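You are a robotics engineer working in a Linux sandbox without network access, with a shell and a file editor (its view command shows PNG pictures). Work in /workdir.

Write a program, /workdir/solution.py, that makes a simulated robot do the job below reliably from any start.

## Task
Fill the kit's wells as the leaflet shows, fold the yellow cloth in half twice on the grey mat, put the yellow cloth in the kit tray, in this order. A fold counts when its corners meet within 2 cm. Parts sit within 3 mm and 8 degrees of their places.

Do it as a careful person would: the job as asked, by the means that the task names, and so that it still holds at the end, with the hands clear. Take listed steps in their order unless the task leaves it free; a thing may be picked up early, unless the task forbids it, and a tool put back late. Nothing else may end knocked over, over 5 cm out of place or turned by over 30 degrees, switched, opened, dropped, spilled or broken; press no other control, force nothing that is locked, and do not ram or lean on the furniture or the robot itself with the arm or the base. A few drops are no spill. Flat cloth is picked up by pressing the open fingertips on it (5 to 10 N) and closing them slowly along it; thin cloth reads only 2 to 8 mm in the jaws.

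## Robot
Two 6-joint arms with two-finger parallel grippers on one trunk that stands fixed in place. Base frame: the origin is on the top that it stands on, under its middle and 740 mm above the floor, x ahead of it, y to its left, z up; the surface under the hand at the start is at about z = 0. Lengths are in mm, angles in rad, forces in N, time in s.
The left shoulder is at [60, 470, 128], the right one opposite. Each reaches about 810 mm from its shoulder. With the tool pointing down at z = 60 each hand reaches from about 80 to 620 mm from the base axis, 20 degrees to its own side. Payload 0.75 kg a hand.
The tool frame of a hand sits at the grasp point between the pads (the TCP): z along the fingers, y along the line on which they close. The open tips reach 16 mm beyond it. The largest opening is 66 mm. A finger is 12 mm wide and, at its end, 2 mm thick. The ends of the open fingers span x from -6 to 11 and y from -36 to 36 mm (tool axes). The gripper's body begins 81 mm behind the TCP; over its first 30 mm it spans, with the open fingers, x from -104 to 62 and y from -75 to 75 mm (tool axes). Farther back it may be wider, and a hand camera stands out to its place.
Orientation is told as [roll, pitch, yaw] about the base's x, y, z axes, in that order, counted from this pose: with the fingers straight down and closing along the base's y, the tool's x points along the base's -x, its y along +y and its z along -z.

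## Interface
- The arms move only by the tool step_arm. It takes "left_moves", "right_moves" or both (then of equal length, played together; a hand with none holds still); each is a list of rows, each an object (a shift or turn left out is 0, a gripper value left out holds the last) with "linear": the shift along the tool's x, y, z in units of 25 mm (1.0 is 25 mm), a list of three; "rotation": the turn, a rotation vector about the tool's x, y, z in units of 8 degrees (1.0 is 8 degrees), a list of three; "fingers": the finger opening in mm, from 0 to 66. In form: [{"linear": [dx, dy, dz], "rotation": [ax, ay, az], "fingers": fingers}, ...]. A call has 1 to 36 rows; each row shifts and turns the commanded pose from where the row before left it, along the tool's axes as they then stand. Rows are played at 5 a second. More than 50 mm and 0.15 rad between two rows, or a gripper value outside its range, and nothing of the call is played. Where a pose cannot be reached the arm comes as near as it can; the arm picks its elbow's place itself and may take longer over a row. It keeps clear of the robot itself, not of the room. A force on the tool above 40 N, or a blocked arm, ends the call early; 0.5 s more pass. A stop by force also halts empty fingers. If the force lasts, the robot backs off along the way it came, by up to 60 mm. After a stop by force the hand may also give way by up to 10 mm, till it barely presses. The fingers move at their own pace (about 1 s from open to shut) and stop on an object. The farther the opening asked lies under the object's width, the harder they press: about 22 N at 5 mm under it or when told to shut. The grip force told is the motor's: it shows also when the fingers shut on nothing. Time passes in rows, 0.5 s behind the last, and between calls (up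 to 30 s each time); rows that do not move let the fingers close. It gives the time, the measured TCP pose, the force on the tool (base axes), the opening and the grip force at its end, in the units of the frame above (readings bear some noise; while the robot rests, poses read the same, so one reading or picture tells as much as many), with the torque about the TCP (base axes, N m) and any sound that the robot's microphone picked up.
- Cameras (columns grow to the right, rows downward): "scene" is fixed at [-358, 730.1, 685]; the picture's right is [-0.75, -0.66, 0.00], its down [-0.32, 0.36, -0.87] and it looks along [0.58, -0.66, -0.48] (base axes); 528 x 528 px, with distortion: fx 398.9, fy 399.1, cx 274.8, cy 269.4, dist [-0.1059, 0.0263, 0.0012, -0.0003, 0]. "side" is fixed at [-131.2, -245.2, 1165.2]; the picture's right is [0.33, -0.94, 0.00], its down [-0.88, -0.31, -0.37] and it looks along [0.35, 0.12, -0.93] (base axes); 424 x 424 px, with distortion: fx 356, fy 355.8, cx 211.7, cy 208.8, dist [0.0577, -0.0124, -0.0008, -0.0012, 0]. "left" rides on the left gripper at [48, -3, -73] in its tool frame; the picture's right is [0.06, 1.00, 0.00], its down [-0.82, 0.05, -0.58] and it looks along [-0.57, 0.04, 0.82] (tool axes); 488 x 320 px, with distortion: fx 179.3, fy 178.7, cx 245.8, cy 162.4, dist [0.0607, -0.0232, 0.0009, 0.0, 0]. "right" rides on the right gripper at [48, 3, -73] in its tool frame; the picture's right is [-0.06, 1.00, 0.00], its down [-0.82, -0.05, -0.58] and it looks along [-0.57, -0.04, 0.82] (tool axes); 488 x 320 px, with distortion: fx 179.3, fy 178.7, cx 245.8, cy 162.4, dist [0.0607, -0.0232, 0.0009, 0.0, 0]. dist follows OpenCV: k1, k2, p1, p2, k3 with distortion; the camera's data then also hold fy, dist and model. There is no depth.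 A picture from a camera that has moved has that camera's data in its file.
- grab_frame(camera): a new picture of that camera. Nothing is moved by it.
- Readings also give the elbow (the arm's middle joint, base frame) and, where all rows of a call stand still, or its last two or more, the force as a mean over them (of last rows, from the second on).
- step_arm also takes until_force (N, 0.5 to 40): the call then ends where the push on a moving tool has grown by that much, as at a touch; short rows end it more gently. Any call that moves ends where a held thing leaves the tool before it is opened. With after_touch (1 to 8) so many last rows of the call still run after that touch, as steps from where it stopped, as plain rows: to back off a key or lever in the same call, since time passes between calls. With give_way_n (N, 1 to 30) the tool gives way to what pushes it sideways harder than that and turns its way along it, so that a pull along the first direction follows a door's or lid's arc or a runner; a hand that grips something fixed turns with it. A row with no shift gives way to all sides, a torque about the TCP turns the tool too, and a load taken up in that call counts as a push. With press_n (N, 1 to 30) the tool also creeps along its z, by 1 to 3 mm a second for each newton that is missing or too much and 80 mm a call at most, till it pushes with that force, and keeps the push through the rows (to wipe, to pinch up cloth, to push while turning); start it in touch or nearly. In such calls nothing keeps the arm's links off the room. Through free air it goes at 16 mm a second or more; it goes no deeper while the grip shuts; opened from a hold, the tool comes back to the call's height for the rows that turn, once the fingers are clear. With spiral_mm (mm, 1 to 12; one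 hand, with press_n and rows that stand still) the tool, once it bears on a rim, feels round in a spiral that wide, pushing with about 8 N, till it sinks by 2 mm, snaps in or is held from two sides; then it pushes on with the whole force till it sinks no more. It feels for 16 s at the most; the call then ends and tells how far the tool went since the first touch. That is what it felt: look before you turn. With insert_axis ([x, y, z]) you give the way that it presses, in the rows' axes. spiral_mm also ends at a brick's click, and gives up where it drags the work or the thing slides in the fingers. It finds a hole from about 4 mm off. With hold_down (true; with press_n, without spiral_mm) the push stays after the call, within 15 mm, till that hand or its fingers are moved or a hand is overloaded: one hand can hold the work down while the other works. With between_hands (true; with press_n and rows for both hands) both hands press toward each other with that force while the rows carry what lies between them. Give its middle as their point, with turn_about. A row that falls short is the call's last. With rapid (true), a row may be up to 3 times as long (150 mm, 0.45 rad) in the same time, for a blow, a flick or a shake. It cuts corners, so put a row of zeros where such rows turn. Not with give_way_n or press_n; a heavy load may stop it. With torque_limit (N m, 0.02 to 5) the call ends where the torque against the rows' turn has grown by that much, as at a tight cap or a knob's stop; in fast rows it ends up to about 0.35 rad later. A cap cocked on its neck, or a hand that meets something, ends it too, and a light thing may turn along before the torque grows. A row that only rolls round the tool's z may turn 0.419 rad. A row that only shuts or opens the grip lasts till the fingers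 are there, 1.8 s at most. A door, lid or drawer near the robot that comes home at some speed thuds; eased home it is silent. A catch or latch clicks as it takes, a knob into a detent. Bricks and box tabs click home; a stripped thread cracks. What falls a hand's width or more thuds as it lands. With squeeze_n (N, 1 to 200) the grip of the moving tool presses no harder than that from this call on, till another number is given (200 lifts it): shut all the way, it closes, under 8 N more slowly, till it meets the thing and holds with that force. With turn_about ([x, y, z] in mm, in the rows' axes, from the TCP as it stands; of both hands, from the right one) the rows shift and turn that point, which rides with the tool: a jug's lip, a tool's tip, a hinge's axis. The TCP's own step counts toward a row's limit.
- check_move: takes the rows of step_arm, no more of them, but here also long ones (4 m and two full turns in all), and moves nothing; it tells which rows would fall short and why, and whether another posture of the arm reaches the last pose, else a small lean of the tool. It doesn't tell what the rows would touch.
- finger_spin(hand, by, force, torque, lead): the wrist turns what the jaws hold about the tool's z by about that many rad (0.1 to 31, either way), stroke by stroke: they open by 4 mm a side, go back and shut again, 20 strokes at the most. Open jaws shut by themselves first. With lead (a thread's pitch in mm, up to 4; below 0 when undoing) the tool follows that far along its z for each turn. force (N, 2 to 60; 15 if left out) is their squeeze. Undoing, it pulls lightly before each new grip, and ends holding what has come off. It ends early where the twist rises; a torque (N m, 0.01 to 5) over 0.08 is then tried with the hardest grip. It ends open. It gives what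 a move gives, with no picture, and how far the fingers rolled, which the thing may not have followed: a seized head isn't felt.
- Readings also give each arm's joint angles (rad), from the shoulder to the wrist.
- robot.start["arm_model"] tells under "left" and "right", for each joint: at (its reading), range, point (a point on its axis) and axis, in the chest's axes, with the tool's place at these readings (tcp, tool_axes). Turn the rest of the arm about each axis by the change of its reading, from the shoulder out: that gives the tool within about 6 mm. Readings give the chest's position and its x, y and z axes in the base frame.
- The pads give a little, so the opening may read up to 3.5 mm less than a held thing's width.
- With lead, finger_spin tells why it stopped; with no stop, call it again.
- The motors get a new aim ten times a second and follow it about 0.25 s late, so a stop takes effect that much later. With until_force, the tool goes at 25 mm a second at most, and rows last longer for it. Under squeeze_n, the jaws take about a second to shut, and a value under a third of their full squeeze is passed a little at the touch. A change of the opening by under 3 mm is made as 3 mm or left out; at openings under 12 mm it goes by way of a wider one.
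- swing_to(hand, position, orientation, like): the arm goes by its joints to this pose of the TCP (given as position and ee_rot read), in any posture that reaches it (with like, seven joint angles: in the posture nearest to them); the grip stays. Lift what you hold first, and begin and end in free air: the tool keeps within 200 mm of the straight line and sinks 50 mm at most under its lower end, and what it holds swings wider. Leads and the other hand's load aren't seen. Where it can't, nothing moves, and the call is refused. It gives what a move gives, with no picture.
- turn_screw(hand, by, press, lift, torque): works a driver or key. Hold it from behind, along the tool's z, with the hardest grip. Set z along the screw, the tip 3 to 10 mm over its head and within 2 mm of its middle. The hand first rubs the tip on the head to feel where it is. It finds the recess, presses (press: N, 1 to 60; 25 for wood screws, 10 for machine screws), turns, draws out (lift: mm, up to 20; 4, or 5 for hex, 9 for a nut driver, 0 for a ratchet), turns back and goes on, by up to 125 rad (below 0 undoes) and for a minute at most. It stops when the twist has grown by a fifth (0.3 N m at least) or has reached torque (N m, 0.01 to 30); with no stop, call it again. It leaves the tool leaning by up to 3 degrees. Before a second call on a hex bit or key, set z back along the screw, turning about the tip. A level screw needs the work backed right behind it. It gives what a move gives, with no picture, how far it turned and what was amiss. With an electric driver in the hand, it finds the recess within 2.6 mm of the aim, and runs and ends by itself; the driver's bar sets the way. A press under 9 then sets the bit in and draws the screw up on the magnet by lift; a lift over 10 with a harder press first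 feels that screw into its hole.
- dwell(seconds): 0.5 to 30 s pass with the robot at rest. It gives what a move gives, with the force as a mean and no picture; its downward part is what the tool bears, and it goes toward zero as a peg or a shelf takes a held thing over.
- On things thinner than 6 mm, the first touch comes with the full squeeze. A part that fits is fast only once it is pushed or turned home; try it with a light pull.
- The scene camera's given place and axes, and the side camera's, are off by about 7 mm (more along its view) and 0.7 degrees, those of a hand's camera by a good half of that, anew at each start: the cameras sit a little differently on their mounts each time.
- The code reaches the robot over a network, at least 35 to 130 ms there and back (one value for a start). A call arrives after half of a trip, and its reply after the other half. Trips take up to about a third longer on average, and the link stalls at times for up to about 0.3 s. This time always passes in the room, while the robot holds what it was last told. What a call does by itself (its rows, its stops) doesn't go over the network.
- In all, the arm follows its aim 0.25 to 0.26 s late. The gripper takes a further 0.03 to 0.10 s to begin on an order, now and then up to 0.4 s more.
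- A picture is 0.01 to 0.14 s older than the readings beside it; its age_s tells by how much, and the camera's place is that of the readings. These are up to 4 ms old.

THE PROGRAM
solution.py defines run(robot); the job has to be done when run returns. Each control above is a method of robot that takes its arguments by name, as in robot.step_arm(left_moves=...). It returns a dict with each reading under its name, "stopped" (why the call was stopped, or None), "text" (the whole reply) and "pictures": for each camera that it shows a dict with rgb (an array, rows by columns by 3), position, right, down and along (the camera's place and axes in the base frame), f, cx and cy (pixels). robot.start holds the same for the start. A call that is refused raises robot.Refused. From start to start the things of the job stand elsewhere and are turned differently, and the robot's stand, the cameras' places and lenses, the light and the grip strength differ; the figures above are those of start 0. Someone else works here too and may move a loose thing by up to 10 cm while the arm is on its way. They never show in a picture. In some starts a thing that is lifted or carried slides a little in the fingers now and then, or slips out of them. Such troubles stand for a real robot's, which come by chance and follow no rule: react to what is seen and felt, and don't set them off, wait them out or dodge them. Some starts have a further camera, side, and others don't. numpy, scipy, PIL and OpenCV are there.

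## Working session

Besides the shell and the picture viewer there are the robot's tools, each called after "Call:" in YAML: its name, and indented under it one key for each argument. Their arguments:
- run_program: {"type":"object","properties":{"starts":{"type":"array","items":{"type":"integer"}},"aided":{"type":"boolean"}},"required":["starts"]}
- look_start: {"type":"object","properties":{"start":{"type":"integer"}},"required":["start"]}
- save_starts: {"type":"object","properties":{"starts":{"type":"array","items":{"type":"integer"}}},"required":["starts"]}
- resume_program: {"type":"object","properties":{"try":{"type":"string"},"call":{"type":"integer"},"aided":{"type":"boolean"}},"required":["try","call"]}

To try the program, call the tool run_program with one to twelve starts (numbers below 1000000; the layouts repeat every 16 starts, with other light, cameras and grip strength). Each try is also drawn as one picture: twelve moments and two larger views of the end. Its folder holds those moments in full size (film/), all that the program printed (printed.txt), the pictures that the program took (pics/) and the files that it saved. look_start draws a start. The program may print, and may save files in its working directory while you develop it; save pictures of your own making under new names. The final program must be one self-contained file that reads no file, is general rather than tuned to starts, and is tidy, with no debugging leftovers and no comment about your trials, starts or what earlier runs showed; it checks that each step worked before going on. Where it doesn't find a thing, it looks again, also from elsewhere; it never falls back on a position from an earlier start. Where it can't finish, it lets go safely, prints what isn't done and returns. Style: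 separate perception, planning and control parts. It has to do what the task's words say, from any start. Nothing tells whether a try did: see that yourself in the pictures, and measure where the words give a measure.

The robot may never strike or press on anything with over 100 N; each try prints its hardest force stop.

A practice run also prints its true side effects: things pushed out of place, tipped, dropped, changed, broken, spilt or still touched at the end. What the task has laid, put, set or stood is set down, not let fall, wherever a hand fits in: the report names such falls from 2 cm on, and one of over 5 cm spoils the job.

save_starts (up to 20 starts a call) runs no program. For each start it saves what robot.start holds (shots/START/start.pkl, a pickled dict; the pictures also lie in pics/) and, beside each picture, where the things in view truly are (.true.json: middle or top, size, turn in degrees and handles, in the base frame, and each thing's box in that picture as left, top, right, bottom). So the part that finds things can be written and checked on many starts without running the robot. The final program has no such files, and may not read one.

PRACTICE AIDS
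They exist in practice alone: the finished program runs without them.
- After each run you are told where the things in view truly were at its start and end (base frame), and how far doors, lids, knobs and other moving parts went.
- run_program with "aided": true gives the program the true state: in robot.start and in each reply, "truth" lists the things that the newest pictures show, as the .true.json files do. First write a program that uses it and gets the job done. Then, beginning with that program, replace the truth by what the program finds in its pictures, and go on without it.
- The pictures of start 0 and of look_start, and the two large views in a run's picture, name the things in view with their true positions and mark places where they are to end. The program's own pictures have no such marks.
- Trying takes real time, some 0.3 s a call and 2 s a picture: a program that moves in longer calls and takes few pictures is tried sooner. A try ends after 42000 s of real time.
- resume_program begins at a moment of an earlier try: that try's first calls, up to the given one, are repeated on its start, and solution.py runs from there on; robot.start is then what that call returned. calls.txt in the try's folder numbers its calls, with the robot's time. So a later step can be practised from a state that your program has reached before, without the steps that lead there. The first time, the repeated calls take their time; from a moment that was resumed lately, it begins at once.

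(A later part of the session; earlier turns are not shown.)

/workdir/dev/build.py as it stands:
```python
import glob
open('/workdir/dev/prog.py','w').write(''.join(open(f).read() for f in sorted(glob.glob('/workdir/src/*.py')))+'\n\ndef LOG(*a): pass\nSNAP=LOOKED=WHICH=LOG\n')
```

View /tmp/s.png

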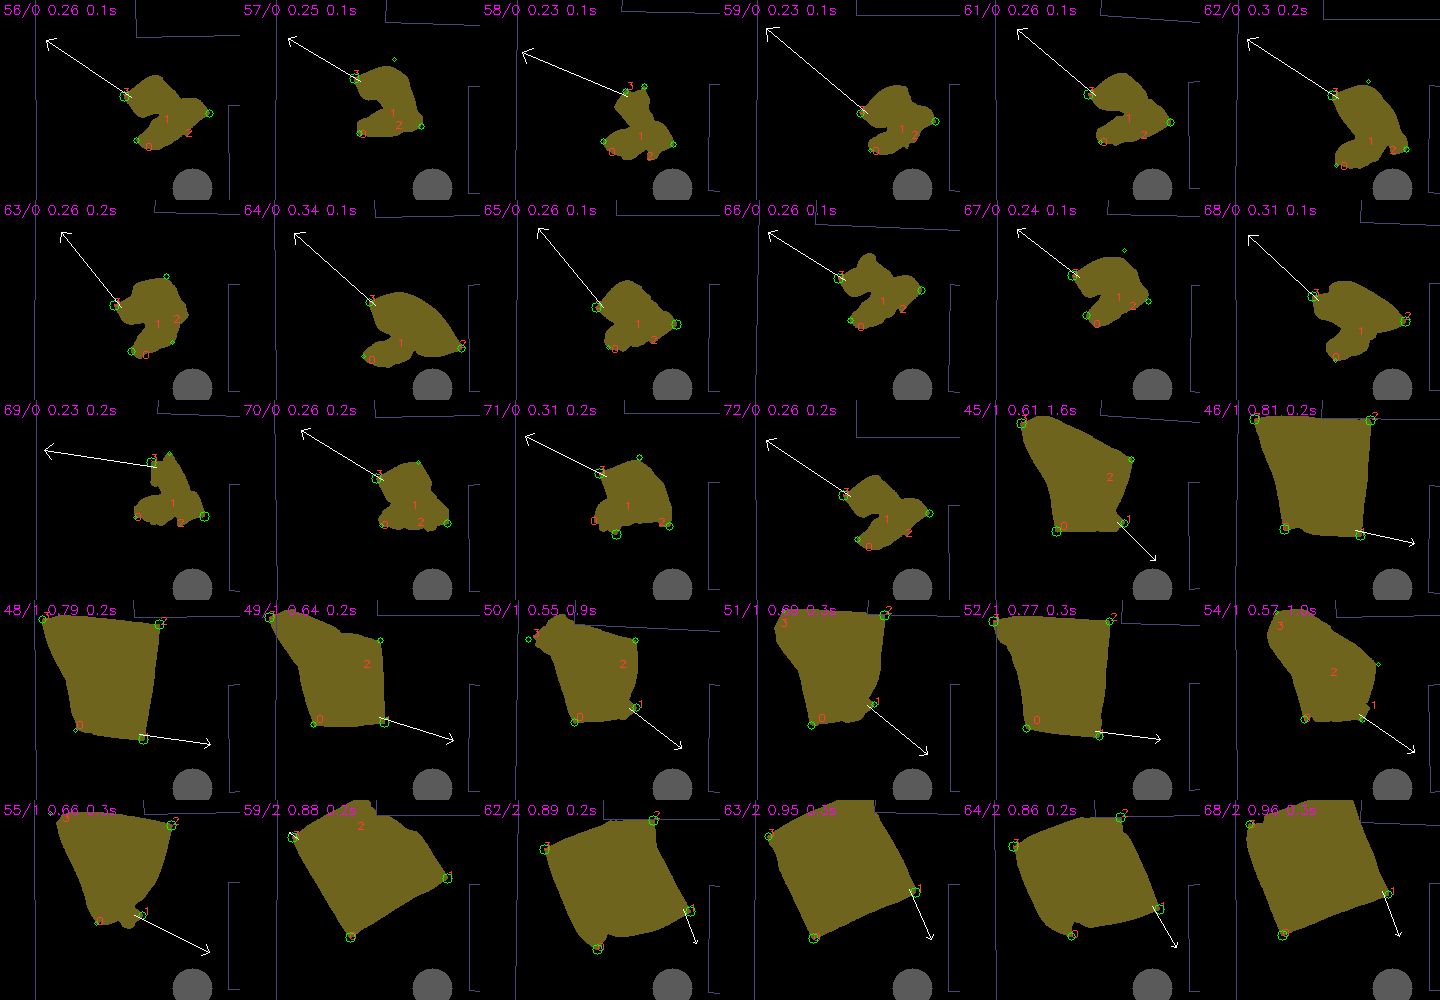

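```bash
cd /workdir; ls; wc -l src/*.py; cat exps/033.py | tail -80
```

```text
dev
exps
old
pics
runs
shots
solution.py
src
start0
   246 src/10_geometry.py
    55 src/20_parts.py
   221 src/30_views.py
   185 src/35_scene.py
   119 src/40_find_parts.py
   152 src/45_find_cloth.py
   225 src/50_paths.py
   382 src/55_cloth_plans.py
   253 src/60_control.py
    35 src/80_job.py
   125 src/82_kit.py
   176 src/84_cloth.py
  2174 total
import sys; sys.path.insert(0,'/workdir/dev')
from cl import *
def body(r,first=parts_first):
    d,scene,views=first(r)
    c=Cloth(d,scene,views); look=c.look; del views
    def capped(*a,**kw):
        look(*a,**kw)
        if r.time>CAP and r.stage=='open': raise TimeUp
    c.look=capped
    try:
        c.look(c.outline.centre,130)
        for trial in range(3):
            r.stage='open'; sw=c.flatten()
            if not sw: continue
            r.say('FLAT'); r.stage='fold1'
            if not c.lay(sw,'fold1',0.7,0.8,0,6): c.look(c.outline.centre,150); continue
            c.look_behind(sw); measures(r,c,'RESULT1',laid_of(sw))
            r.stage='fold2'
            for _ in range(2):
                sw=plan_second_fold(c.arms,scene,c.outline)
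                if c.lay(sw,'fold2',0.7,0.8,0,P_.press2): break
                c.look(c.outline.centre,90)
            else: return
            c.look_behind(sw); measures(r,c,'RESULT2',laid_of(sw))
            if apart(r)[-1]>60: return
            r.stage='stow'
            for _ in range(2):
                sw=plan_stow(c.arms,scene,c.outline)
                if c.lay(sw,'stow',0.7,1.5,1,P_.stow_press): break
                c.look(c.outline.centre,90)
            else: return
            c.look_behind(sw); measures(r,c,'RESULT3',laid_of(sw)); return
    except TimeUp: r.say('time up')
CAP=480
run=harnessed(body)
```

```bash
cd /workdir; cat src/55_cloth_plans.py
```

```text
# ======================================================================================
# Planning: sweeps with the cloth
# ======================================================================================

# How a hand may lean: about the line on which its fingers close, and toward the inner finger.
PINCH_LEANS = grid([0, -7, 7, -14, 14, -21, 21, -28, 28], [0]) * DEG
FREE_LEANS = np.r_[grid([0, -7, 7, -14, 14, -21, 21, -28, 28, -38, 38, -50, 50], [0]), grid([0, -14, 14, -28, 28, -42, 42], [-18, 18]),
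                   grid([0, -20, 20, -38, 38], [-38, 38])] * DEG
HOVER = 90.0
RELEASE_GAP, DRAW_OFF = 13.0, 24.0
IMPOSSIBLE = -500


class P_:
    gap = 40
    height = 6
    gap1, inset1, margin, height1 = 44, 20, 8, 7
    gap2, inset2, inset2open, lean2, offset2, height2, press2 = 50, 14, 8, 20, 2, 9, 6
    stow_in, stow_out, stow_roll, stow_press, stow_height, stow_lift = 32, 8, 1, 7, 10, 58
    unroll, slant = 65, 0
    rounds = 12


@dataclass
class Stop:
    """A place that the fingertips pass and the way from them in which the inner finger lies.

    The hand may turn from that way by play.  If a slant is given, the fingers point inward by just that angle;
    if pointing is, they point that way by its length or more.
    """
    point: np.ndarray
    inner: np.ndarray
    play: float = 0.0
    slant: float = None
    pointing: np.ndarray = None


@dataclass
class Sweep:
    """The tool poses of one hand from its pinch to its release; side is that of the inner finger along the tool's y."""
    poses: list
    surfaces: list
    side: int
    gap: float
    merit: float


def rate(room, ease=1.0):
    """What it costs to have this little room round an arm, and this little ease in its joints."""
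    return room - 16 + 30 * np.minimum(ease - 0.3, 0) - 1e3 * ((room < 2) | (ease < 0.04))


class Choices:
    """All ways in which a hand can stand at each of its stops, and how good they are by room and reach."""

    def __init__(self, arm, scene, stops, gap, side):
        self.side, self.gap, self.stages = side, gap, []
        for stop in stops:
            body = tips = hand_points(gap if stop is stops[0] else 8)
            if stop is stops[-1] and self.stages:
                body = np.r_[body, hand_points(RELEASE_GAP + 5)[::2] - side * DRAW_OFF * Y]
            leans = FREE_LEANS if self.stages and stop.slant is None else PINCH_LEANS - [0, stop.slant or 0]
            stances = np.array([(*lean, turn) for lean in leans for turn in {0, -stop.play, stop.play}])
            yaw = bearing(side * stop.inner) - np.pi / 2
            poses = [tool_pose(stop.point, yaw + turn, pitch, -side * toward) * Pose(-TIP) for pitch, toward, turn in stances]
            poses = [pose.shifted(max(0.1 - pose(tips)[:, 2].min(), 0) * Z) for pose in poses]
            joints = np.array([arm.joints(pose) for pose in poses])
            ease = np.array([arm.margin(q) for q in joints])
            if stop.pointing is not None:
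                ease -= [(pose.R[:, 2] - stop.pointing) @ stop.pointing < 0 for pose in poses]
            kept = np.flatnonzero(ease >= min(0.04, ease.max()))
            poses, surfaces = [poses[index] for index in kept], np.float32([arm.surfaces(q, body) for q in joints[kept]])
            merit = rate(self.room(scene, surfaces), ease[kept]) - 5 * norm(stances[kept] * [1, 1.5, 3])
            if not self.stages:
                above = [arm.joints(pose.shifted(HOVER * Z)) for pose in poses]
                merit += rate(self.room(scene, np.array([arm.surfaces(q, body) for q in above])), np.array([arm.margin(q) for q in above])) / 2
                merit -= 20 * stances[kept, 0] ** 2
            good = np.argsort(-merit)[:40]
            self.stages.append(([poses[index] for index in good], joints[kept][good], surfaces[good], merit[good], stances[kept, 0][good]))

    @staticmethod
    def room(scene, surfaces):
        return room_for(scene, np.maximum(surfaces[:, 0], [-np.inf, -np.inf, 0]))

    def best(self, stiffness, others=None):
        """The best sweep, if twisting the cloth costs stiffness and the other arm has these surfaces at the stops."""
        totals, trails, last = np.zeros(1), [[]], None
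        for index, (_, joints, surfaces, merit, pitches) in enumerate(self.stages):
            if others is not None:
                merit = merit + rate(room_beside(others[index], surfaces))
            table = totals[:, None] + merit
            if last is not None:
                steps = abs(last[0][:, None] - joints)[..., 3:].max(-1)
                table = table - 6 * steps - 1e3 * (steps > 2.6) - stiffness * abs(last[1][:, None] - pitches)
            totals, trails, last = table.max(0), [trails[before] + [choice] for choice, before in enumerate(table.argmax(0))], (joints, pitches)
        chosen = list(zip(self.stages, trails[totals.argmax()]))
        return Sweep([stage[0][choice] for stage, choice in chosen], [stage[2][choice] for stage, choice in chosen],
                     self.side, self.gap, totals.max())


def merit_of(sweeps):
    return sum(sweep.merit for sweep in sweeps.values())


def best_sweeps(arms, scene, stops, gap, stiffness):
    """The best way to take one hand, or both together, through their stops, leaning as room and reach need."""
    choices = {name: [Choices(arms[name], scene, own, gap, side) for side in (1, -1)] for name, own in stops.items()}

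    def best(name, others=None):
        return max((choice.best(stiffness, others) for choice in choices[name]), key=lambda sweep: sweep.merit)

    alone = {name: best(name) for name in stops}
    if len(stops) == 1 or merit_of(alone) < IMPOSSIBLE:
        return alone
    plans = []
    for first, second in itertools.permutations(stops):
        plan = {first: best(first, [[stop.point + np.outer(np.arange(0, 240, 20), Z)] * 2 for stop in stops[second]])}
        for name, other in ((second, first), (first, second), (second, first)):
            plan[name] = best(name, plan[other].surfaces)
        plans.append(plan)
    return max(plans, key=merit_of)


def is_clear_between(arms, scene, sweeps):
    """Whether there is room and reach on the legs from stop to stop too."""
    paths = joint_paths(arms, {name: sweep.poses for name, sweep in sweeps.items()}, 200)
    surfaces = {name: np.array([arms[name].surfaces(q, hand_points(8)) for q in path]) for name, path in paths.items()}
    if len(sweeps) == 2 and min(room_beside(*pair) for pair in zip(*surfaces.values())) <= 0:
        return False
    return all(Choices.room(scene, surfaces[name]).min() > 0 and min(map(arms[name].margin, path)) > -0.1 for name, path in paths.items())


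def plan_sweeps(arms, scene, stops, gap, stiffness=0.0):
    """The sweeps through the stops; None if there is no room or reach for them."""
    for part in ({name: own[:1] for name, own in stops.items()}, stops):
        sweeps = best_sweeps(arms, scene, part, gap, stiffness)
        if merit_of(sweeps) < IMPOSSIBLE:
            return None
    if not is_clear_between(arms, scene, sweeps):
        LOG("not clear between")
        return None
    return sweeps


# ======================================================================================
# Planning: spreading the cloth
# ======================================================================================

def turning(start, end, share):
    return heading(bearing(start) + share * wrap(bearing(end) - bearing(start)))


def place_for_square(scene):
    """Where on the mat the cloth can be spread, with room for the hands beyond its far edge."""
    far_edge = grid([132], np.linspace(-170, 170, 12), [5])
    squares = [placed(x, 165, 0) for x in range(255, 210, -5)]
    return next((square for square in squares if room_for(scene, square(far_edge)) > 10), squares[-1])


def pull_options(outline, scene, square, last):
    """Corners and shifts to draw them outward by, those first that take up most slack and leave the cloth nearest to its place."""
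    corners, options = outline.outer_corners(), []
    for index, corner in enumerate(corners):
        others = np.roll([other.tip for other in corners], -index, 0)[1:]
        spans, full = norm(corner.tip - others), (CLOTH_SIDE - 4) * np.sqrt([1, 2, 1])
        ways = unit(np.linspace(unit(corner.tip - others[0]), unit(corner.tip - others[2]), 9))
        for shift in (ways[:, None] * np.arange(30, 340, 15)[:, None]).reshape(-1, 3):
            goal = corner.tip + shift
            drawn = norm(goal - others)
            tips = np.r_[[goal], goal + np.minimum(drawn, full)[:, None] * unit(others - goal)]
            taken_up = np.minimum(drawn - spans, np.maximum(np.minimum(4 * (full - spans - 6), 1.2 * (full - spans) + 30), 0))
            merit = taken_up @ [1, 0.5, 1] * (0.6 + 0.4 * corner.merit) * (0.4 if norm(corner.tip - last) < 60 else 1)
            (x, y, _), middle = square.inverse()([goal, tips.mean(0)])
            merit -= norm(middle * [1, 0.6, 0]) ** 2 / 60 + (abs(x) - 0.75 * abs(y)) ** 2 / 80 + 0.05 * norm(shift)
            if x < 146 and y < 222:
                options.append((merit, corner, shift, tips))
    for _, corner, shift, tips in sorted(options, key=lambda option: -option[0]):
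        trail = np.r_[np.linspace(tips, np.roll(tips, 1, 0), 12).reshape(-1, 3), np.linspace(corner.tip, tips[0], 12)]
        if room_for(scene, trail + 6 * Z) > 6 and (abs(scene.mat.inverse()(tips[0])) <= MAT_HALF + 1).all():
            yield corner, shift


def plan_pulls(arms, scene, outline, square, last):
    """Sweeps with which a fingertip draws a corner outward over the table, the best first."""
    for corner, shift in itertools.islice(pull_options(outline, scene, square, last), 0, 90, 3):
        point = outline.foothold(corner.tip, corner.inward, 12)
        for name, yaw in itertools.product(arms if point is not None else (), np.array([0, 90, 45, -45]) * DEG):
            sweeps = plan_sweeps(arms, scene, {name: [Stop(place, heading(yaw), slant=0) for place in (point, point + shift)]}, 0, 20)
            if sweeps:
                LOG("PULL", name, corner.tip, shift, WHICH(corner), round(norm(point - corner.tip)))
                yield "pull", sweeps
                break


def edge_options(outline, creased):
    """Pairs of corners to lift the cloth by, anticlockwise, those first that are likeliest to be the ends of one of its edges.

    Each comes with whether that is sure, which it isn't near the creased places.
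    """
    corners, options = outline.corners(), []
    merits = {corner: corner.merit * all(norm((corner.tip - place)[:2]) > 70 for place in creased) for corner in corners}
    for first, second in itertools.permutations(corners, 2):
        edge, way = outline.edge(first, second), unit(second.tip - first.tip)
        if len(edge) <= len(outline.points) / 2 and 225 < norm(second.tip - first.tip) < 345:
            passed = max([c.merit for c in corners if 0 < (c.place - first.place) % len(outline.points) < len(edge) + 30], default=0)
            bow = abs(np.cross(edge - first.tip, way)[:, 2]).max()
            straight, whole = np.exp(-(bow / 30) ** 2), np.exp(-((norm(np.diff(edge, axis=0)).sum() - CLOTH_SIDE) / 30) ** 2)
            sure = min(merits[first], merits[second]) > 0.15 and bow < 24 and whole > 0.5
            options.append((merits[first] + merits[second] + straight + whole - 0.5 * passed + sure * (3 + way[1]), first, second, sure))
    return [option[1:] for option in sorted(options, key=lambda option: -option[0])]


def spread_stops(pinches, square, way):
    """Stops that lift the cloth till it hangs from both hands, and lay it out along the square's x (way 1) or against it (-1).

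    The held edge ends tucked in.  Against x there is room only for the part that touches down first.
    """
    ends = np.array([pinches[name].point for name in ("right", "left")])
    across, half, stops = unit(ends[1] - ends[0]), norm(ends[1] - ends[0]) / 2, {}
    inner = np.sign(pinches["left"].inner @ np.cross(across, Z)) * square.R[:, 0]
    path = ([(-175, 300), (-160, 240), (-10, 105), (63, 25), (103, P_.height)] if way > 0 else
            [(125, 300), (118, 238), (75, 222), (-35, 105), (-95, 14)])
    for name, side in (("right", -1), ("left", 1)):
        pinch, shift = pinches[name], -10 * (way < 0)
        halfway = (ends.mean(0) + square([path[0][0], shift, 0])) / 2 + side * (half - 3) * turning(across, square.R[:, 1], 0.5)
        stops[name] = [pinch, Stop(pinch.point - side * 3 * across + 70 * Z, pinch.inner, 20 * DEG),
                       Stop(halfway + 220 * Z, turning(pinch.inner, inner, 0.5), 20 * DEG)]
        stops[name] += [Stop(square([x, side * half + shift, z]), inner) for x, z in path]
    return stops


def plan_spread(arms, scene, outline, square, first, second, sure):
    """The sweeps that spread the cloth by a pair of corners, and whether it should then lie flat; None if there are none."""
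    inner = np.cross(Z, unit(second.tip - first.tip))
    points = [outline.foothold(corner.tip, inner, P_.gap) for corner in (first, second)]
    if any(point is None for point in points) or norm(points[0] - points[1]) < 190:
        return None
    for way, names in ((1 if sure else -1, ("right", "left")), (-1, ("left", "right"))):
        pinches = {name: Stop(point, inner) for name, point in zip(names, points)}
        sweeps = unit(pinches["left"].point - pinches["right"].point) @ square.R[:, 1] > -0.2 and plan_sweeps(
            arms, scene, spread_stops(pinches, square, way), P_.gap)
        if sweeps:
            LOG("SPREAD", way, sure, round(merit_of(sweeps)), names, [(c.tip[:2], WHICH(c)) for c in (first, second)])
            return "spread" if way > 0 else "shake", sweeps
    return None


def plan_unroll(arms, scene, outline):
    """The sweep with which fingertips draw the spread cloth back by its near edge, so that the tuck in the far one rolls out."""
    edge, _ = line_across(*outline.quad(X)[[0, 3]])
    for shift in grid([-P_.unroll, -45], [0, 20, 40, 60], [0]) @ edge.R.T:
        border = outline.points[::10] + shift
        if room_for(scene, border + 3 * Z) > 4 and (abs(scene.mat.inverse()(border)) <= MAT_HALF + 1).all():
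            sweeps = plan_sweeps(arms, scene, {"left": [Stop(edge(25 * X) + step, edge.R[:, 1]) for step in (0, shift)]}, 60, 20)
            if sweeps:
                LOG("UNROLL", shift)
                return "unroll", sweeps
    return None


def opening_moves(arms, scene, outline, square, left_at, made):
    """Ways to open the cloth further, the best first, each as its kind and its sweeps.

    made lists the kinds of move so far, and left_at is where the fingers last let go.
    """
    if made[-1:] == ["spread"] and outline.is_spread():
        yield from filter(None, [plan_unroll(arms, scene, outline)])
    pulls = plan_pulls(arms, scene, outline, square, left_at[-1] if made[-1:] == ["pull"] else np.inf)
    pulled, share = len(list(itertools.takewhile("pull".__eq__, made[::-1]))), outline.area / CLOTH_SIDE ** 2
    if len(made) < 2 or (share > 0.88 and pulled < 4):
        yield from itertools.islice(pulls, 1)
    for first, second, sure in edge_options(outline, left_at if made[-1:] != ["pull"] else [])[:5] if share > 0.4 else []:
        if sure or pulled >= 5:
            yield from filter(None, [plan_spread(arms, scene, outline, square, first, second, sure)])
    yield from pulls


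# ======================================================================================
# Planning: folding the cloth
# ======================================================================================

def laying_stops(line, spots, hang, laid, height):
    """Stops that pinch the cloth at spots along a frame's y, lift it till it hangs, and lay it down behind another frame.

    Its free end brushes the table in passing and so trails flat, and the rest comes down drawn tight.
    """
    stops = {}
    for name, y in spots.items():
        slack, back = y - np.sign(y), -laid.R[:, 0]
        sweep = laid([(-hang - 45, slack, hang + 22), (-hang - 22, slack, hang), (-hang + 20, slack, hang - 14)])
        stops[name] = ([Stop(line(y * Y), -line.R[:, 0]), Stop(line([0, slack, hang + 20]), -line.R[:, 0])]
                       + [Stop(point, back) for point in sweep]
                       + [Stop(point, back, slant=P_.slant * DEG) for point in laid([(-22, slack, 26), (0, slack, height)])])
    return stops


def line_across(start, end):
    """A frame midway between two points with its y toward the second, and half their distance."""
    return placed(*(start + end)[:2] / 2, bearing(np.cross(end - start, Z))), norm(end - start) / 2


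def first_plan(arms, scene, options, gap):
    """The sweeps for the first of some sets of stops that has any."""
    sweeps = next(filter(None, (plan_sweeps(arms, scene, stops, gap, 20) for stops in options)), None)
    LOG("PLAN", sweeps and (round(merit_of(sweeps)), {n: (s.poses[-1](TIP), np.round(s.poses[0].R[:, 2] * 100), np.round(s.poses[-1].R[:, 2] * 100)) for n, s in sweeps.items()}))
    return sweeps


def plan_first_fold(arms, scene, outline):
    """The sweeps that pinch the flat cloth at both ends of its middle line, so that its halves hang together, and lay it down so.

    The line lies a little short of the middle, so that a margin of the lower layer shows for the second fold to take.
    """
    tips = outline.quad(X)
    sides = tips[[1, 2]] - tips[[0, 3]]
    halves = norm(sides)[:, None] / 2 if outline.is_flat() else CLOTH_SIDE / 2 - 2.5
    line, half = line_across(*tips[[0, 3]] + (halves - 2.5 - P_.margin / 2) * unit(sides))
    spots = {"right": P_.inset1 - half, "left": half - P_.inset1}
    places = [placed(x, y, -37 * DEG) * Pose(50 * X) for x, y in ((210, 112), (212, 124), (198, 112), (200, 126), (225, 124))]
    return first_plan(arms, scene, (laying_stops(line, spots, 155 - P_.gap1 / 2, laid, P_.height1) for laid in places), P_.gap1)


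def gate_of(scene):
    """A frame in the gap between the mast and the nearest part in its well, with its x on the way into the tray's bay."""
    part = min(PARTS, key=lambda part: norm(scene.tray(part.well.p)))
    well = at_height(scene.tray(part.well.p), 0)
    return line_across(ROBOT_FOOTPRINTS[0][2] * unit(well), well - part.radius * unit(well))[0]


def plan_second_fold(arms, scene, outline):
    """The sweeps that pinch both layers of the strip at the ends of its middle line, and lay it down facing the gate.

    At the open side the hand leans outward, so that the lower ends of its fingertips bear on the lower layer's margin.
    """
    tips = outline.quad(gate_of(scene).R[:, 0])
    sides = tips[[1, 2]] - tips[[0, 3]]
    line, half = line_across(*tips[[0, 3]] + sides / 2 - [[0], [P_.offset2]] * unit(sides))
    ends = line.inverse()(outline.points)
    edge = np.median(ends[(abs(abs(ends[:, 0]) - P_.gap2 / 2) < 12) & (ends[:, 1] < 0), 1])
    LOG("edge", edge + half, "width", half - edge)
    spots = {"right": half - P_.inset2, "left": edge + P_.inset2open}

    def stops_at(laid):
        stops = laying_stops(line, spots, 155 - P_.gap2 / 2, laid, P_.height2)
        stops["left"][0].pointing = np.sin(P_.lean2 * DEG) * line.R[:, 1]
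        return stops
    places = [placed(x, y, yaw * DEG) for x, y, yaw in ((182, 58, -128), (190, 55, -135), (172, 72, -135), (195, 70, -128), (172, 58, -150))]
    return first_plan(arms, scene, map(stops_at, places), P_.gap2)


def plan_stow(arms, scene, outline):
    """The sweep that takes the folded cloth by its thick edge and draws it low over the rim into the tray's bay, so that it never hangs."""
    gate = gate_of(scene)
    edge, _ = line_across(*outline.quad(gate.R[:, 0])[1:3])
    pinch = Stop(edge((P_.stow_out - P_.stow_in) / 2 * X), -edge.R[:, 0], slant=P_.stow_roll * DEG)
    stops = [pinch, Stop(pinch.point + edge.R @ [5, 0, 25], pinch.inner)]
    stops += [Stop(gate([x, 0, z]), -gate.R[:, 0]) for x, z in ((-25, P_.stow_lift - 5), (40, P_.stow_lift))]
    stops += [Stop(scene.tray(point), scene.tray.R @ heading(turn * DEG), slant=slant) for point, turn, slant in
              (((-42, 55, P_.stow_lift), 75, None), ((-38, -10, 48), 90, None), ((-34, -42, 30), 90, 0), ((-32, -62, TRAY_FLOOR + P_.stow_height), 90, 0))]
    return first_plan(arms, scene, [{"right": stops}], P_.stow_in + P_.stow_out)


def cloth_lookouts(arm, spot, spread):
    """Tool poses from which a hand's camera sees the table round a spot, strip by strip, from as nearly above as it can."""
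    toward = np.sign(arm.shoulder[1])
    poses = []
    for x, y in np.array([(-0.45, 0.95), (0.45, 0.3), (-0.45, -0.3), (0.45, -0.95)]) * [spread, toward * spread]:
        target = at_height(spot, 0) + [x, y, 0]
        options = (gaze(arm, target + [0, toward * 70, height] + back * unit((arm.shoulder - target) * [1, 1, 0]), target, -toward * 90 * DEG)
                   for back in (0, 40, -40, 80, -80, 120, 170, 230, 300) for height in (330, 290))
        poses += itertools.islice((pose for pose in options if arm.margin(arm.joints(pose)) > 0.06), 1)
    return poses


def gaze(arm, eye, spot, yaw):
    """A tool pose with the camera at eye that has a spot in the part of its picture that the fingers leave free."""
    level = tool_pose([0, 0, 0], yaw).R
    sight, wanted = level @ unit([-0.25, 0, 1]), unit(spot - eye)
    R = rotation(unit(np.cross(sight, wanted)) * np.arccos(sight @ wanted)) @ level
    return Pose(eye - R @ arm.mount.p, R)
```

```bash
cd /workdir; cat src/84_cloth.py
```

```text
# ======================================================================================
# The job: the cloth
# ======================================================================================

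PARKS = {"left": tool_pose([300, 400, 230], -60 * DEG), "right": tool_pose([260, -330, 230], 45 * DEG)}


class Grips:
    """The hands as they pinch, carry and release the cloth."""

    def __init__(self, driver, scene):
        self.driver, self.scene, self.hands = driver, scene, driver.hands

    def park(self, name):
        if norm(self.hands[name].goal.p - PARKS[name].p) > 30:
            self.driver.swing(self.scene, name, PARKS[name], FULL_GAP)

    def approach(self, sweeps, outline):
        """Brings the hands above their pinches; tells if the cloth still lies there."""
        if "right" not in sweeps:
            self.park("right")
        elif norm((self.hands["left"].goal.p - sweeps["right"].poses[0].p)[:2]) < 300:
            self.park("left")
        for name in sorted(sweeps, reverse=True):
            self.driver.swing(self.scene, name, sweeps[name].poses[0].shifted(HOVER * Z), sweeps[name].gap)
        return not any([outline.has_moved(self.driver.look(name)) for name in sweeps])

    def set_down(self, sweeps, tolerance, force):
        """Presses the fingertips on the cloth."""
        above = {name: sweep.poses[0].shifted(12 * Z) for name, sweep in sweeps.items()}
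        self.driver.move({name: pose.shifted(20 * Z) for name, pose in above.items()}, speed=120)
        for name in sweeps:
            self.hands[name].accept()
        if self.driver.move(above, speed=50):
            raise Hindered("a hand met something")
        self.driver.settle(above, tolerance=tolerance, tries=4, upright=0)
        self.driver.press({name: sweep.poses[0] for name, sweep in sweeps.items()}, force)

    def pinch(self, sweeps, tolerance=2.0, keep=0, force=6):
        """Presses the open fingertips on the cloth and shuts them along it; gives the least thickness that a hand then holds."""
        self.set_down(sweeps, tolerance, force)
        touched = {name: sweep.poses[0].inverse()(self.hands[name].pose(TIP)) - TIP for name, sweep in sweeps.items()}
        if keep:
            self.driver.slide_fingers({name: sweep.side for name, sweep in sweeps.items()}, 0)
        else:
            self.driver.shut_slowly(sweeps)
        self.driver.relax()
        LOG("pinched", *[f"{name[0]} {touched[name] * [1, -sweep.side, -1]} {round(self.hands[name].force[2])}N gap {self.hands[name].gap}" for name, sweep in sweeps.items()])
        return min(self.hands[name].gap for name in sweeps)

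    def slide(self, sweeps):
        """Draws the cloth along under the fingertips."""
        self.set_down(sweeps, 3.0, 6)
        self.driver.move({name: sweep.poses[1] for name, sweep in sweeps.items()}, speed=60)
        LOG("slid", [(self.hands[name].pose(TIP), self.hands[name].force) for name in sweeps])
        self.driver.relax()
        self.lift(sweeps)

    def carry(self, sweeps, first, last=None, speed=110):
        """Takes the hands through some of their stops together, to the end even if the cloth slips from one."""
        routes = {name: sweep.poses[first:last] for name, sweep in sweeps.items()}
        for _ in range(4):
            if not self.driver.move(routes, speed):
                return
            passed = min(np.argmin([norm(pose.p - self.hands[name].pose.p) for pose in route]) for name, route in routes.items())
            routes = {name: route[passed:] for name, route in routes.items()}

    def land(self, sweeps):
        """Corrects the height at which the hands have come to rest."""
        self.driver.settle({name: sweep.poses[-1] for name, sweep in sweeps.items()}, tolerance=1.5, tries=2, upright=1)
        LOG("landed", {name: (self.hands[name].pose(TIP) - sweep.poses[-1](TIP), self.hands[name].gap) for name, sweep in sweeps.items()})

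    def lift(self, names):
        self.driver.move({name: self.hands[name].goal.shifted(70 * Z) for name in names}, speed=80)

    def open_out(self, sweeps):
        """Opens the outer fingers, so that the pinched ridges lie flat again."""
        self.driver.slide_fingers({name: sweep.side for name, sweep in sweeps.items()}, P_.gap + 4)
        self.lift(sweeps)

    def draw_off(self, sweeps):
        """Opens the hands a little and draws them on, so that the pinched ridge falls over as a fold."""
        self.driver.grip({name: self.hands[name].gap + RELEASE_GAP for name in sweeps})
        self.driver.move({name: self.hands[name].goal.shifted(3 * Z - DRAW_OFF * sweep.side * unit(sweep.poses[-1].R[:, 1] * [1, 1, 0]))
                          for name, sweep in sweeps.items()}, speed=60)
        self.lift(sweeps)


class Cloth:
    """Spreads and folds the cloth, and lays it in the tray."""

    def __init__(self, driver, scene, views):
        self.driver, self.scene, self.arms = driver, scene, driver.arms
        self.grips = Grips(driver, scene)
        self.square, self.left_at = place_for_square(scene), []
        self.outline = Outline(views, scene, scene.mat.p, 500, 4)

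    def look(self, spot, spread, name="left"):
        """Finds the cloth's outline round a spot."""
        self.grips.park(OTHER[name])
        views = []
        for _ in range(3):
            for pose in cloth_lookouts(self.arms[name], spot, spread):
                self.driver.swing(self.scene, name, pose, FULL_GAP)
                views.append(self.driver.look(name))
            self.outline = Outline(views, self.scene, spot, 400, 2)
            if self.outline.sure.mean() > 0.97:
                break
            spot = self.outline.points[~self.outline.sure].mean(0)
        LOOKED(self, len(views))

    def take(self, sweeps, least=0.7, *manner):
        """Pinches the cloth; tells if all hands hold it at least so thick, and else leaves them clear of it."""
        if not (sweeps and self.grips.approach(sweeps, self.outline)):
            return False
        if self.grips.pinch(sweeps, *manner) > least:
            return True
        LOG("MISSED")
        self.driver.slide_fingers(dict.fromkeys(sweeps, 0), max(sweep.gap for sweep in sweeps.values()) + 4)
        self.grips.lift(sweeps)
        return False

    def open_further(self, kind, sweeps):
        """Makes one of the opening moves; tells if it could."""
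        if kind in ("pull", "unroll"):
            if not self.grips.approach(sweeps, self.outline):
                return False
            self.grips.slide(sweeps)
        elif self.take(sweeps, 0.7, 2.0, 0, 5):
            self.grips.carry(sweeps, 1, speed=130)
            self.grips.land(sweeps)
            (self.grips.draw_off if kind == "spread" else self.grips.open_out)(sweeps)
        else:
            return False
        self.left_at = [sweep.poses[-1](TIP) for sweep in sweeps.values()]
        return True

    def flatten(self):
        """Draws the cloth out by its corners, and spreads it by two if need be; gives the first fold's sweeps once it lies flat."""
        failures, made = 0, []
        for _ in range(P_.rounds):
            ready = self.outline.is_flat() or (made[-1:] == ["unroll"] and self.outline.is_spread())
            sweeps = ready and plan_first_fold(self.arms, self.scene, self.outline)
            if sweeps:
                return sweeps
            moves = opening_moves(self.arms, self.scene, self.outline, self.square, self.left_at, made)
            kind, sweeps = next(itertools.islice(moves, failures // 2, None), (None, None))
            try:
                done = sweeps and self.open_further(kind, sweeps)
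            except Hindered as reason:
                LOG("HINDERED", reason)
                self.driver.relax()
                self.grips.lift(sweeps)
                done = False
            failures, made = (0, made + [kind]) if done else (failures + 1, made)
            self.look(self.square.p - (55 if kind == "unroll" else 20) * X + 20 * Y * (len(made) == 1), 150)
        return None

    def lay(self, sweeps, tag, *manner):
        if not self.take(sweeps, *manner):
            return False
        SNAP(tag + " pinch", placed(0, 0, 0), ())
        self.grips.carry(sweeps, 1, -4, speed=100)
        SNAP(tag + " hang", placed(0, 0, 0), ())
        self.grips.carry(sweeps, -4, speed=100)
        self.grips.land(sweeps)
        SNAP(tag + " land", placed(0, 0, 0), ())
        (self.grips.draw_off if len(sweeps) == 2 else self.grips.open_out)(sweeps)
        return True

    def look_behind(self, sweeps):
        """Finds the outline of the folded cloth where the sweeps have laid it."""
        end, way = (np.mean([sweep.poses[index](TIP) for sweep in sweeps.values()], 0) for index in (-1, -3))
        self.look((end + way) / 2, 90 if len(sweeps) == 2 else 50, "right" if end[1] < -100 else "left")
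```

```bash
cd /workdir; python3 dev/build.py; cp exps/033.py solution.py; free -m; cat dev/cl.py; cat dev/story.py
```

```text
               total        used        free      shared  buff/cache   available
Mem:            3984         370        3430          13         421        3614
Swap:              0           0           0
"""cloth experiment helpers"""
import os,re,pickle
from harness import *
from prog import *
START=int(re.search(r'start(\d+)',os.getcwd()).group(1)) if 'start' in os.getcwd() else 0
def ints(a): return np.round(a).astype(int).tolist()
def truth(r,d,tag=None):
    d.look('scene'); C=r.off(r.corners()); t=r.truth['yellow cloth']
    if tag: r.say(tag,ints(C),'sides',ints(norm(C-np.roll(C,1,0))),t['lies_open'],t['top_z'])
    return C
def hooks(r,d):
    r.keep.update(looks=[],snaps=[]); r.stage='heap'
    def which(c):
        dist=norm((r.off(r.corners())-c.tip)[:,:2]); return f'c{dist.argmin()}@{dist.min():.0f} m{c.merit:.2f}'
    def looked(c,n):
        idx=[i for i,x in enumerate(r.calls) if x['name']=='grab_frame'][-n]; C=r.off(r.corners()); t=r.truth['yellow cloth']; s,sk,st=c.outline.shape(X)
        r.keep['looks'].append((r.stage,idx,len(r.calls))); D=norm(C[:,None]-C)[np.triu_indices(4,1)]
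        r.say('LOOK',r.stage,n,ints(C),ints(np.sort(D)),t['lies_open'],t['top_z'],'| seen',round(c.outline.area/900),ints(s),round(sk/DEG),round(st),'MB',__import__('resource').getrusage(0).ru_maxrss//1024)
    def snap(tag,frame=None,names=('left','right')):
        n0=len(r.calls); [d.look(n) for n in names or (('left','right') if tag in('fold2 hang','fold2 pinch') else ())+('scene',)]; r.keep['snaps'].append((tag,n0,len(r.calls)))
        if frame: r.say(tag,ints(frame.inverse()(r.off(r.corners()))),[ints(frame.inverse()(h.pose(TIP))) for h in d.hands.values()],[h.gap for h in d.hands.values()])
    P.WHICH,P.LOOKED,P.SNAP=which,looked,snap
def parts_first(r):
    d=Driver(r); scene,views=survey(d)
    tc=r.truth['kit tray']['centre']; r.off=scene.tray*placed(tc[0],tc[1],0).inverse()
    r.keep.update(arms=d.arms,scene=scene,off=r.off); say=P.LOG; P.LOG=lambda *a: r.say(*a) if a[0] in('again','SHORT') else None
    for part in PARTS: scene.parts[part]=search_part(views,part,scene) or Pose(r.off(at_height(r.truth[part.name]['centre'],0)))
    d.move({'left':PARKS['left']})
    k=Kit(d,scene)
    try:
        for part in PARTS: k.fill(part)
    except Unfinished as e: r.say('PARTS FAILED',e); d.grip({'right':66}); k.load=np.zeros((0,3)); k.move(k.hand.goal.shifted(120*Z))
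    k.travel(PARKS['right'],66); P.LOG=say; hooks(r,d)
    return d,scene,views
def resumed(r,run):
    from an import load
    L=load(run); k=L['keep']
    class R: start=L['calls'][0]['reply']
    d=Driver(R()); d.robot=r
    for n,h in d.hands.items(): h.arm=d.arms[n]=k['arms'][n]
    d.take(r.dwell(seconds=.5))
    for n in d.hands: d.synchronise(n)
    r.off=k['off']; r.keep.update(arms=d.arms,scene=k['scene'],off=r.off); r.keep['first']=L['calls'][0]; hooks(r,d)
    return d,k['scene'],[d.look('left')]
def apart(r):
    C=r.corners(); return np.sort(norm(C[:,None]-C)[np.triu_indices(4,1)])
class TimeUp(BaseException): pass
def stack(r,tag,frame=None):
    C=r.off(r.corners()); r.say(tag,ints(apart(r)),ints((C-C.mean(0)*[1,1,0])),'flat',round(max(norm((C[:,None]-C)[...,:2]).ravel())))
    return apart(r)[-1]
def measures(r,c,tag,laid):
    s,sk,st=c.outline.shape(laid.R[:,0]); q=c.outline.quad(laid.R[:,0]); C=laid.inverse()(r.off(r.corners()))
    r.say(tag,'pairs',ints(apart(r)),'C',ints(C),'sides',np.round(s,1).tolist(),round(sk/DEG,1),round(st,1),'quad',ints(laid.inverse()(q)[:,:2]))
def laid_of(sw):
    end,way=(np.mean([s.poses[i](TIP) for s in sw.values()],0) for i in (-1,-2)); return placed(*end[:2],bearing(end-way))
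import sys,re,glob
for f in sorted(x for a in sys.argv[1:] for x in glob.glob(f'/workdir/runs/{a}*/log.txt')):
    out=[]
    for l in open(f):
        l=l.strip(); m=re.match(r'\[(\d+) (\d+)s\] (.*)',l)
        if not m:
            if 'Error' in l: out.append(l[:120])
            continue
        t,b=m.group(2),m.group(3)
        if b.startswith('LOOK'):
            m=re.search(r'\] ([\d.]+) ([\d.]+) \| seen (\d+) (\[.*?\]) (\d+) (\d+)',b)
            out.append(f'>{m.group(1)}'+(f' {m.group(4).replace(" ","")}k{m.group(5)}s{m.group(6)}' if int(m.group(3))>85 else '')+';')
        elif b.startswith('RESULT'): out.append('\n   '+t+' '+b.replace(', ',',')+'\n  ')
        elif b.startswith('SPREAD'): out.append(('SPREAD' if b.split()[1]=='1' else 'SHAKE')+'('+','.join(re.findall(r'c\d@\d+',b))+')')
        elif re.match('DRAG|STOP|SLIDE|UNROLL|HANG|MISS|HINDER|FLAT|time|PARTS|SHAKE|PULL|again',b): out.append(b.split()[0]+''.join(re.findall(r' c\d@\d+',b)))
    print(f.split('/')[3][9:]+':',' '.join(out))
```

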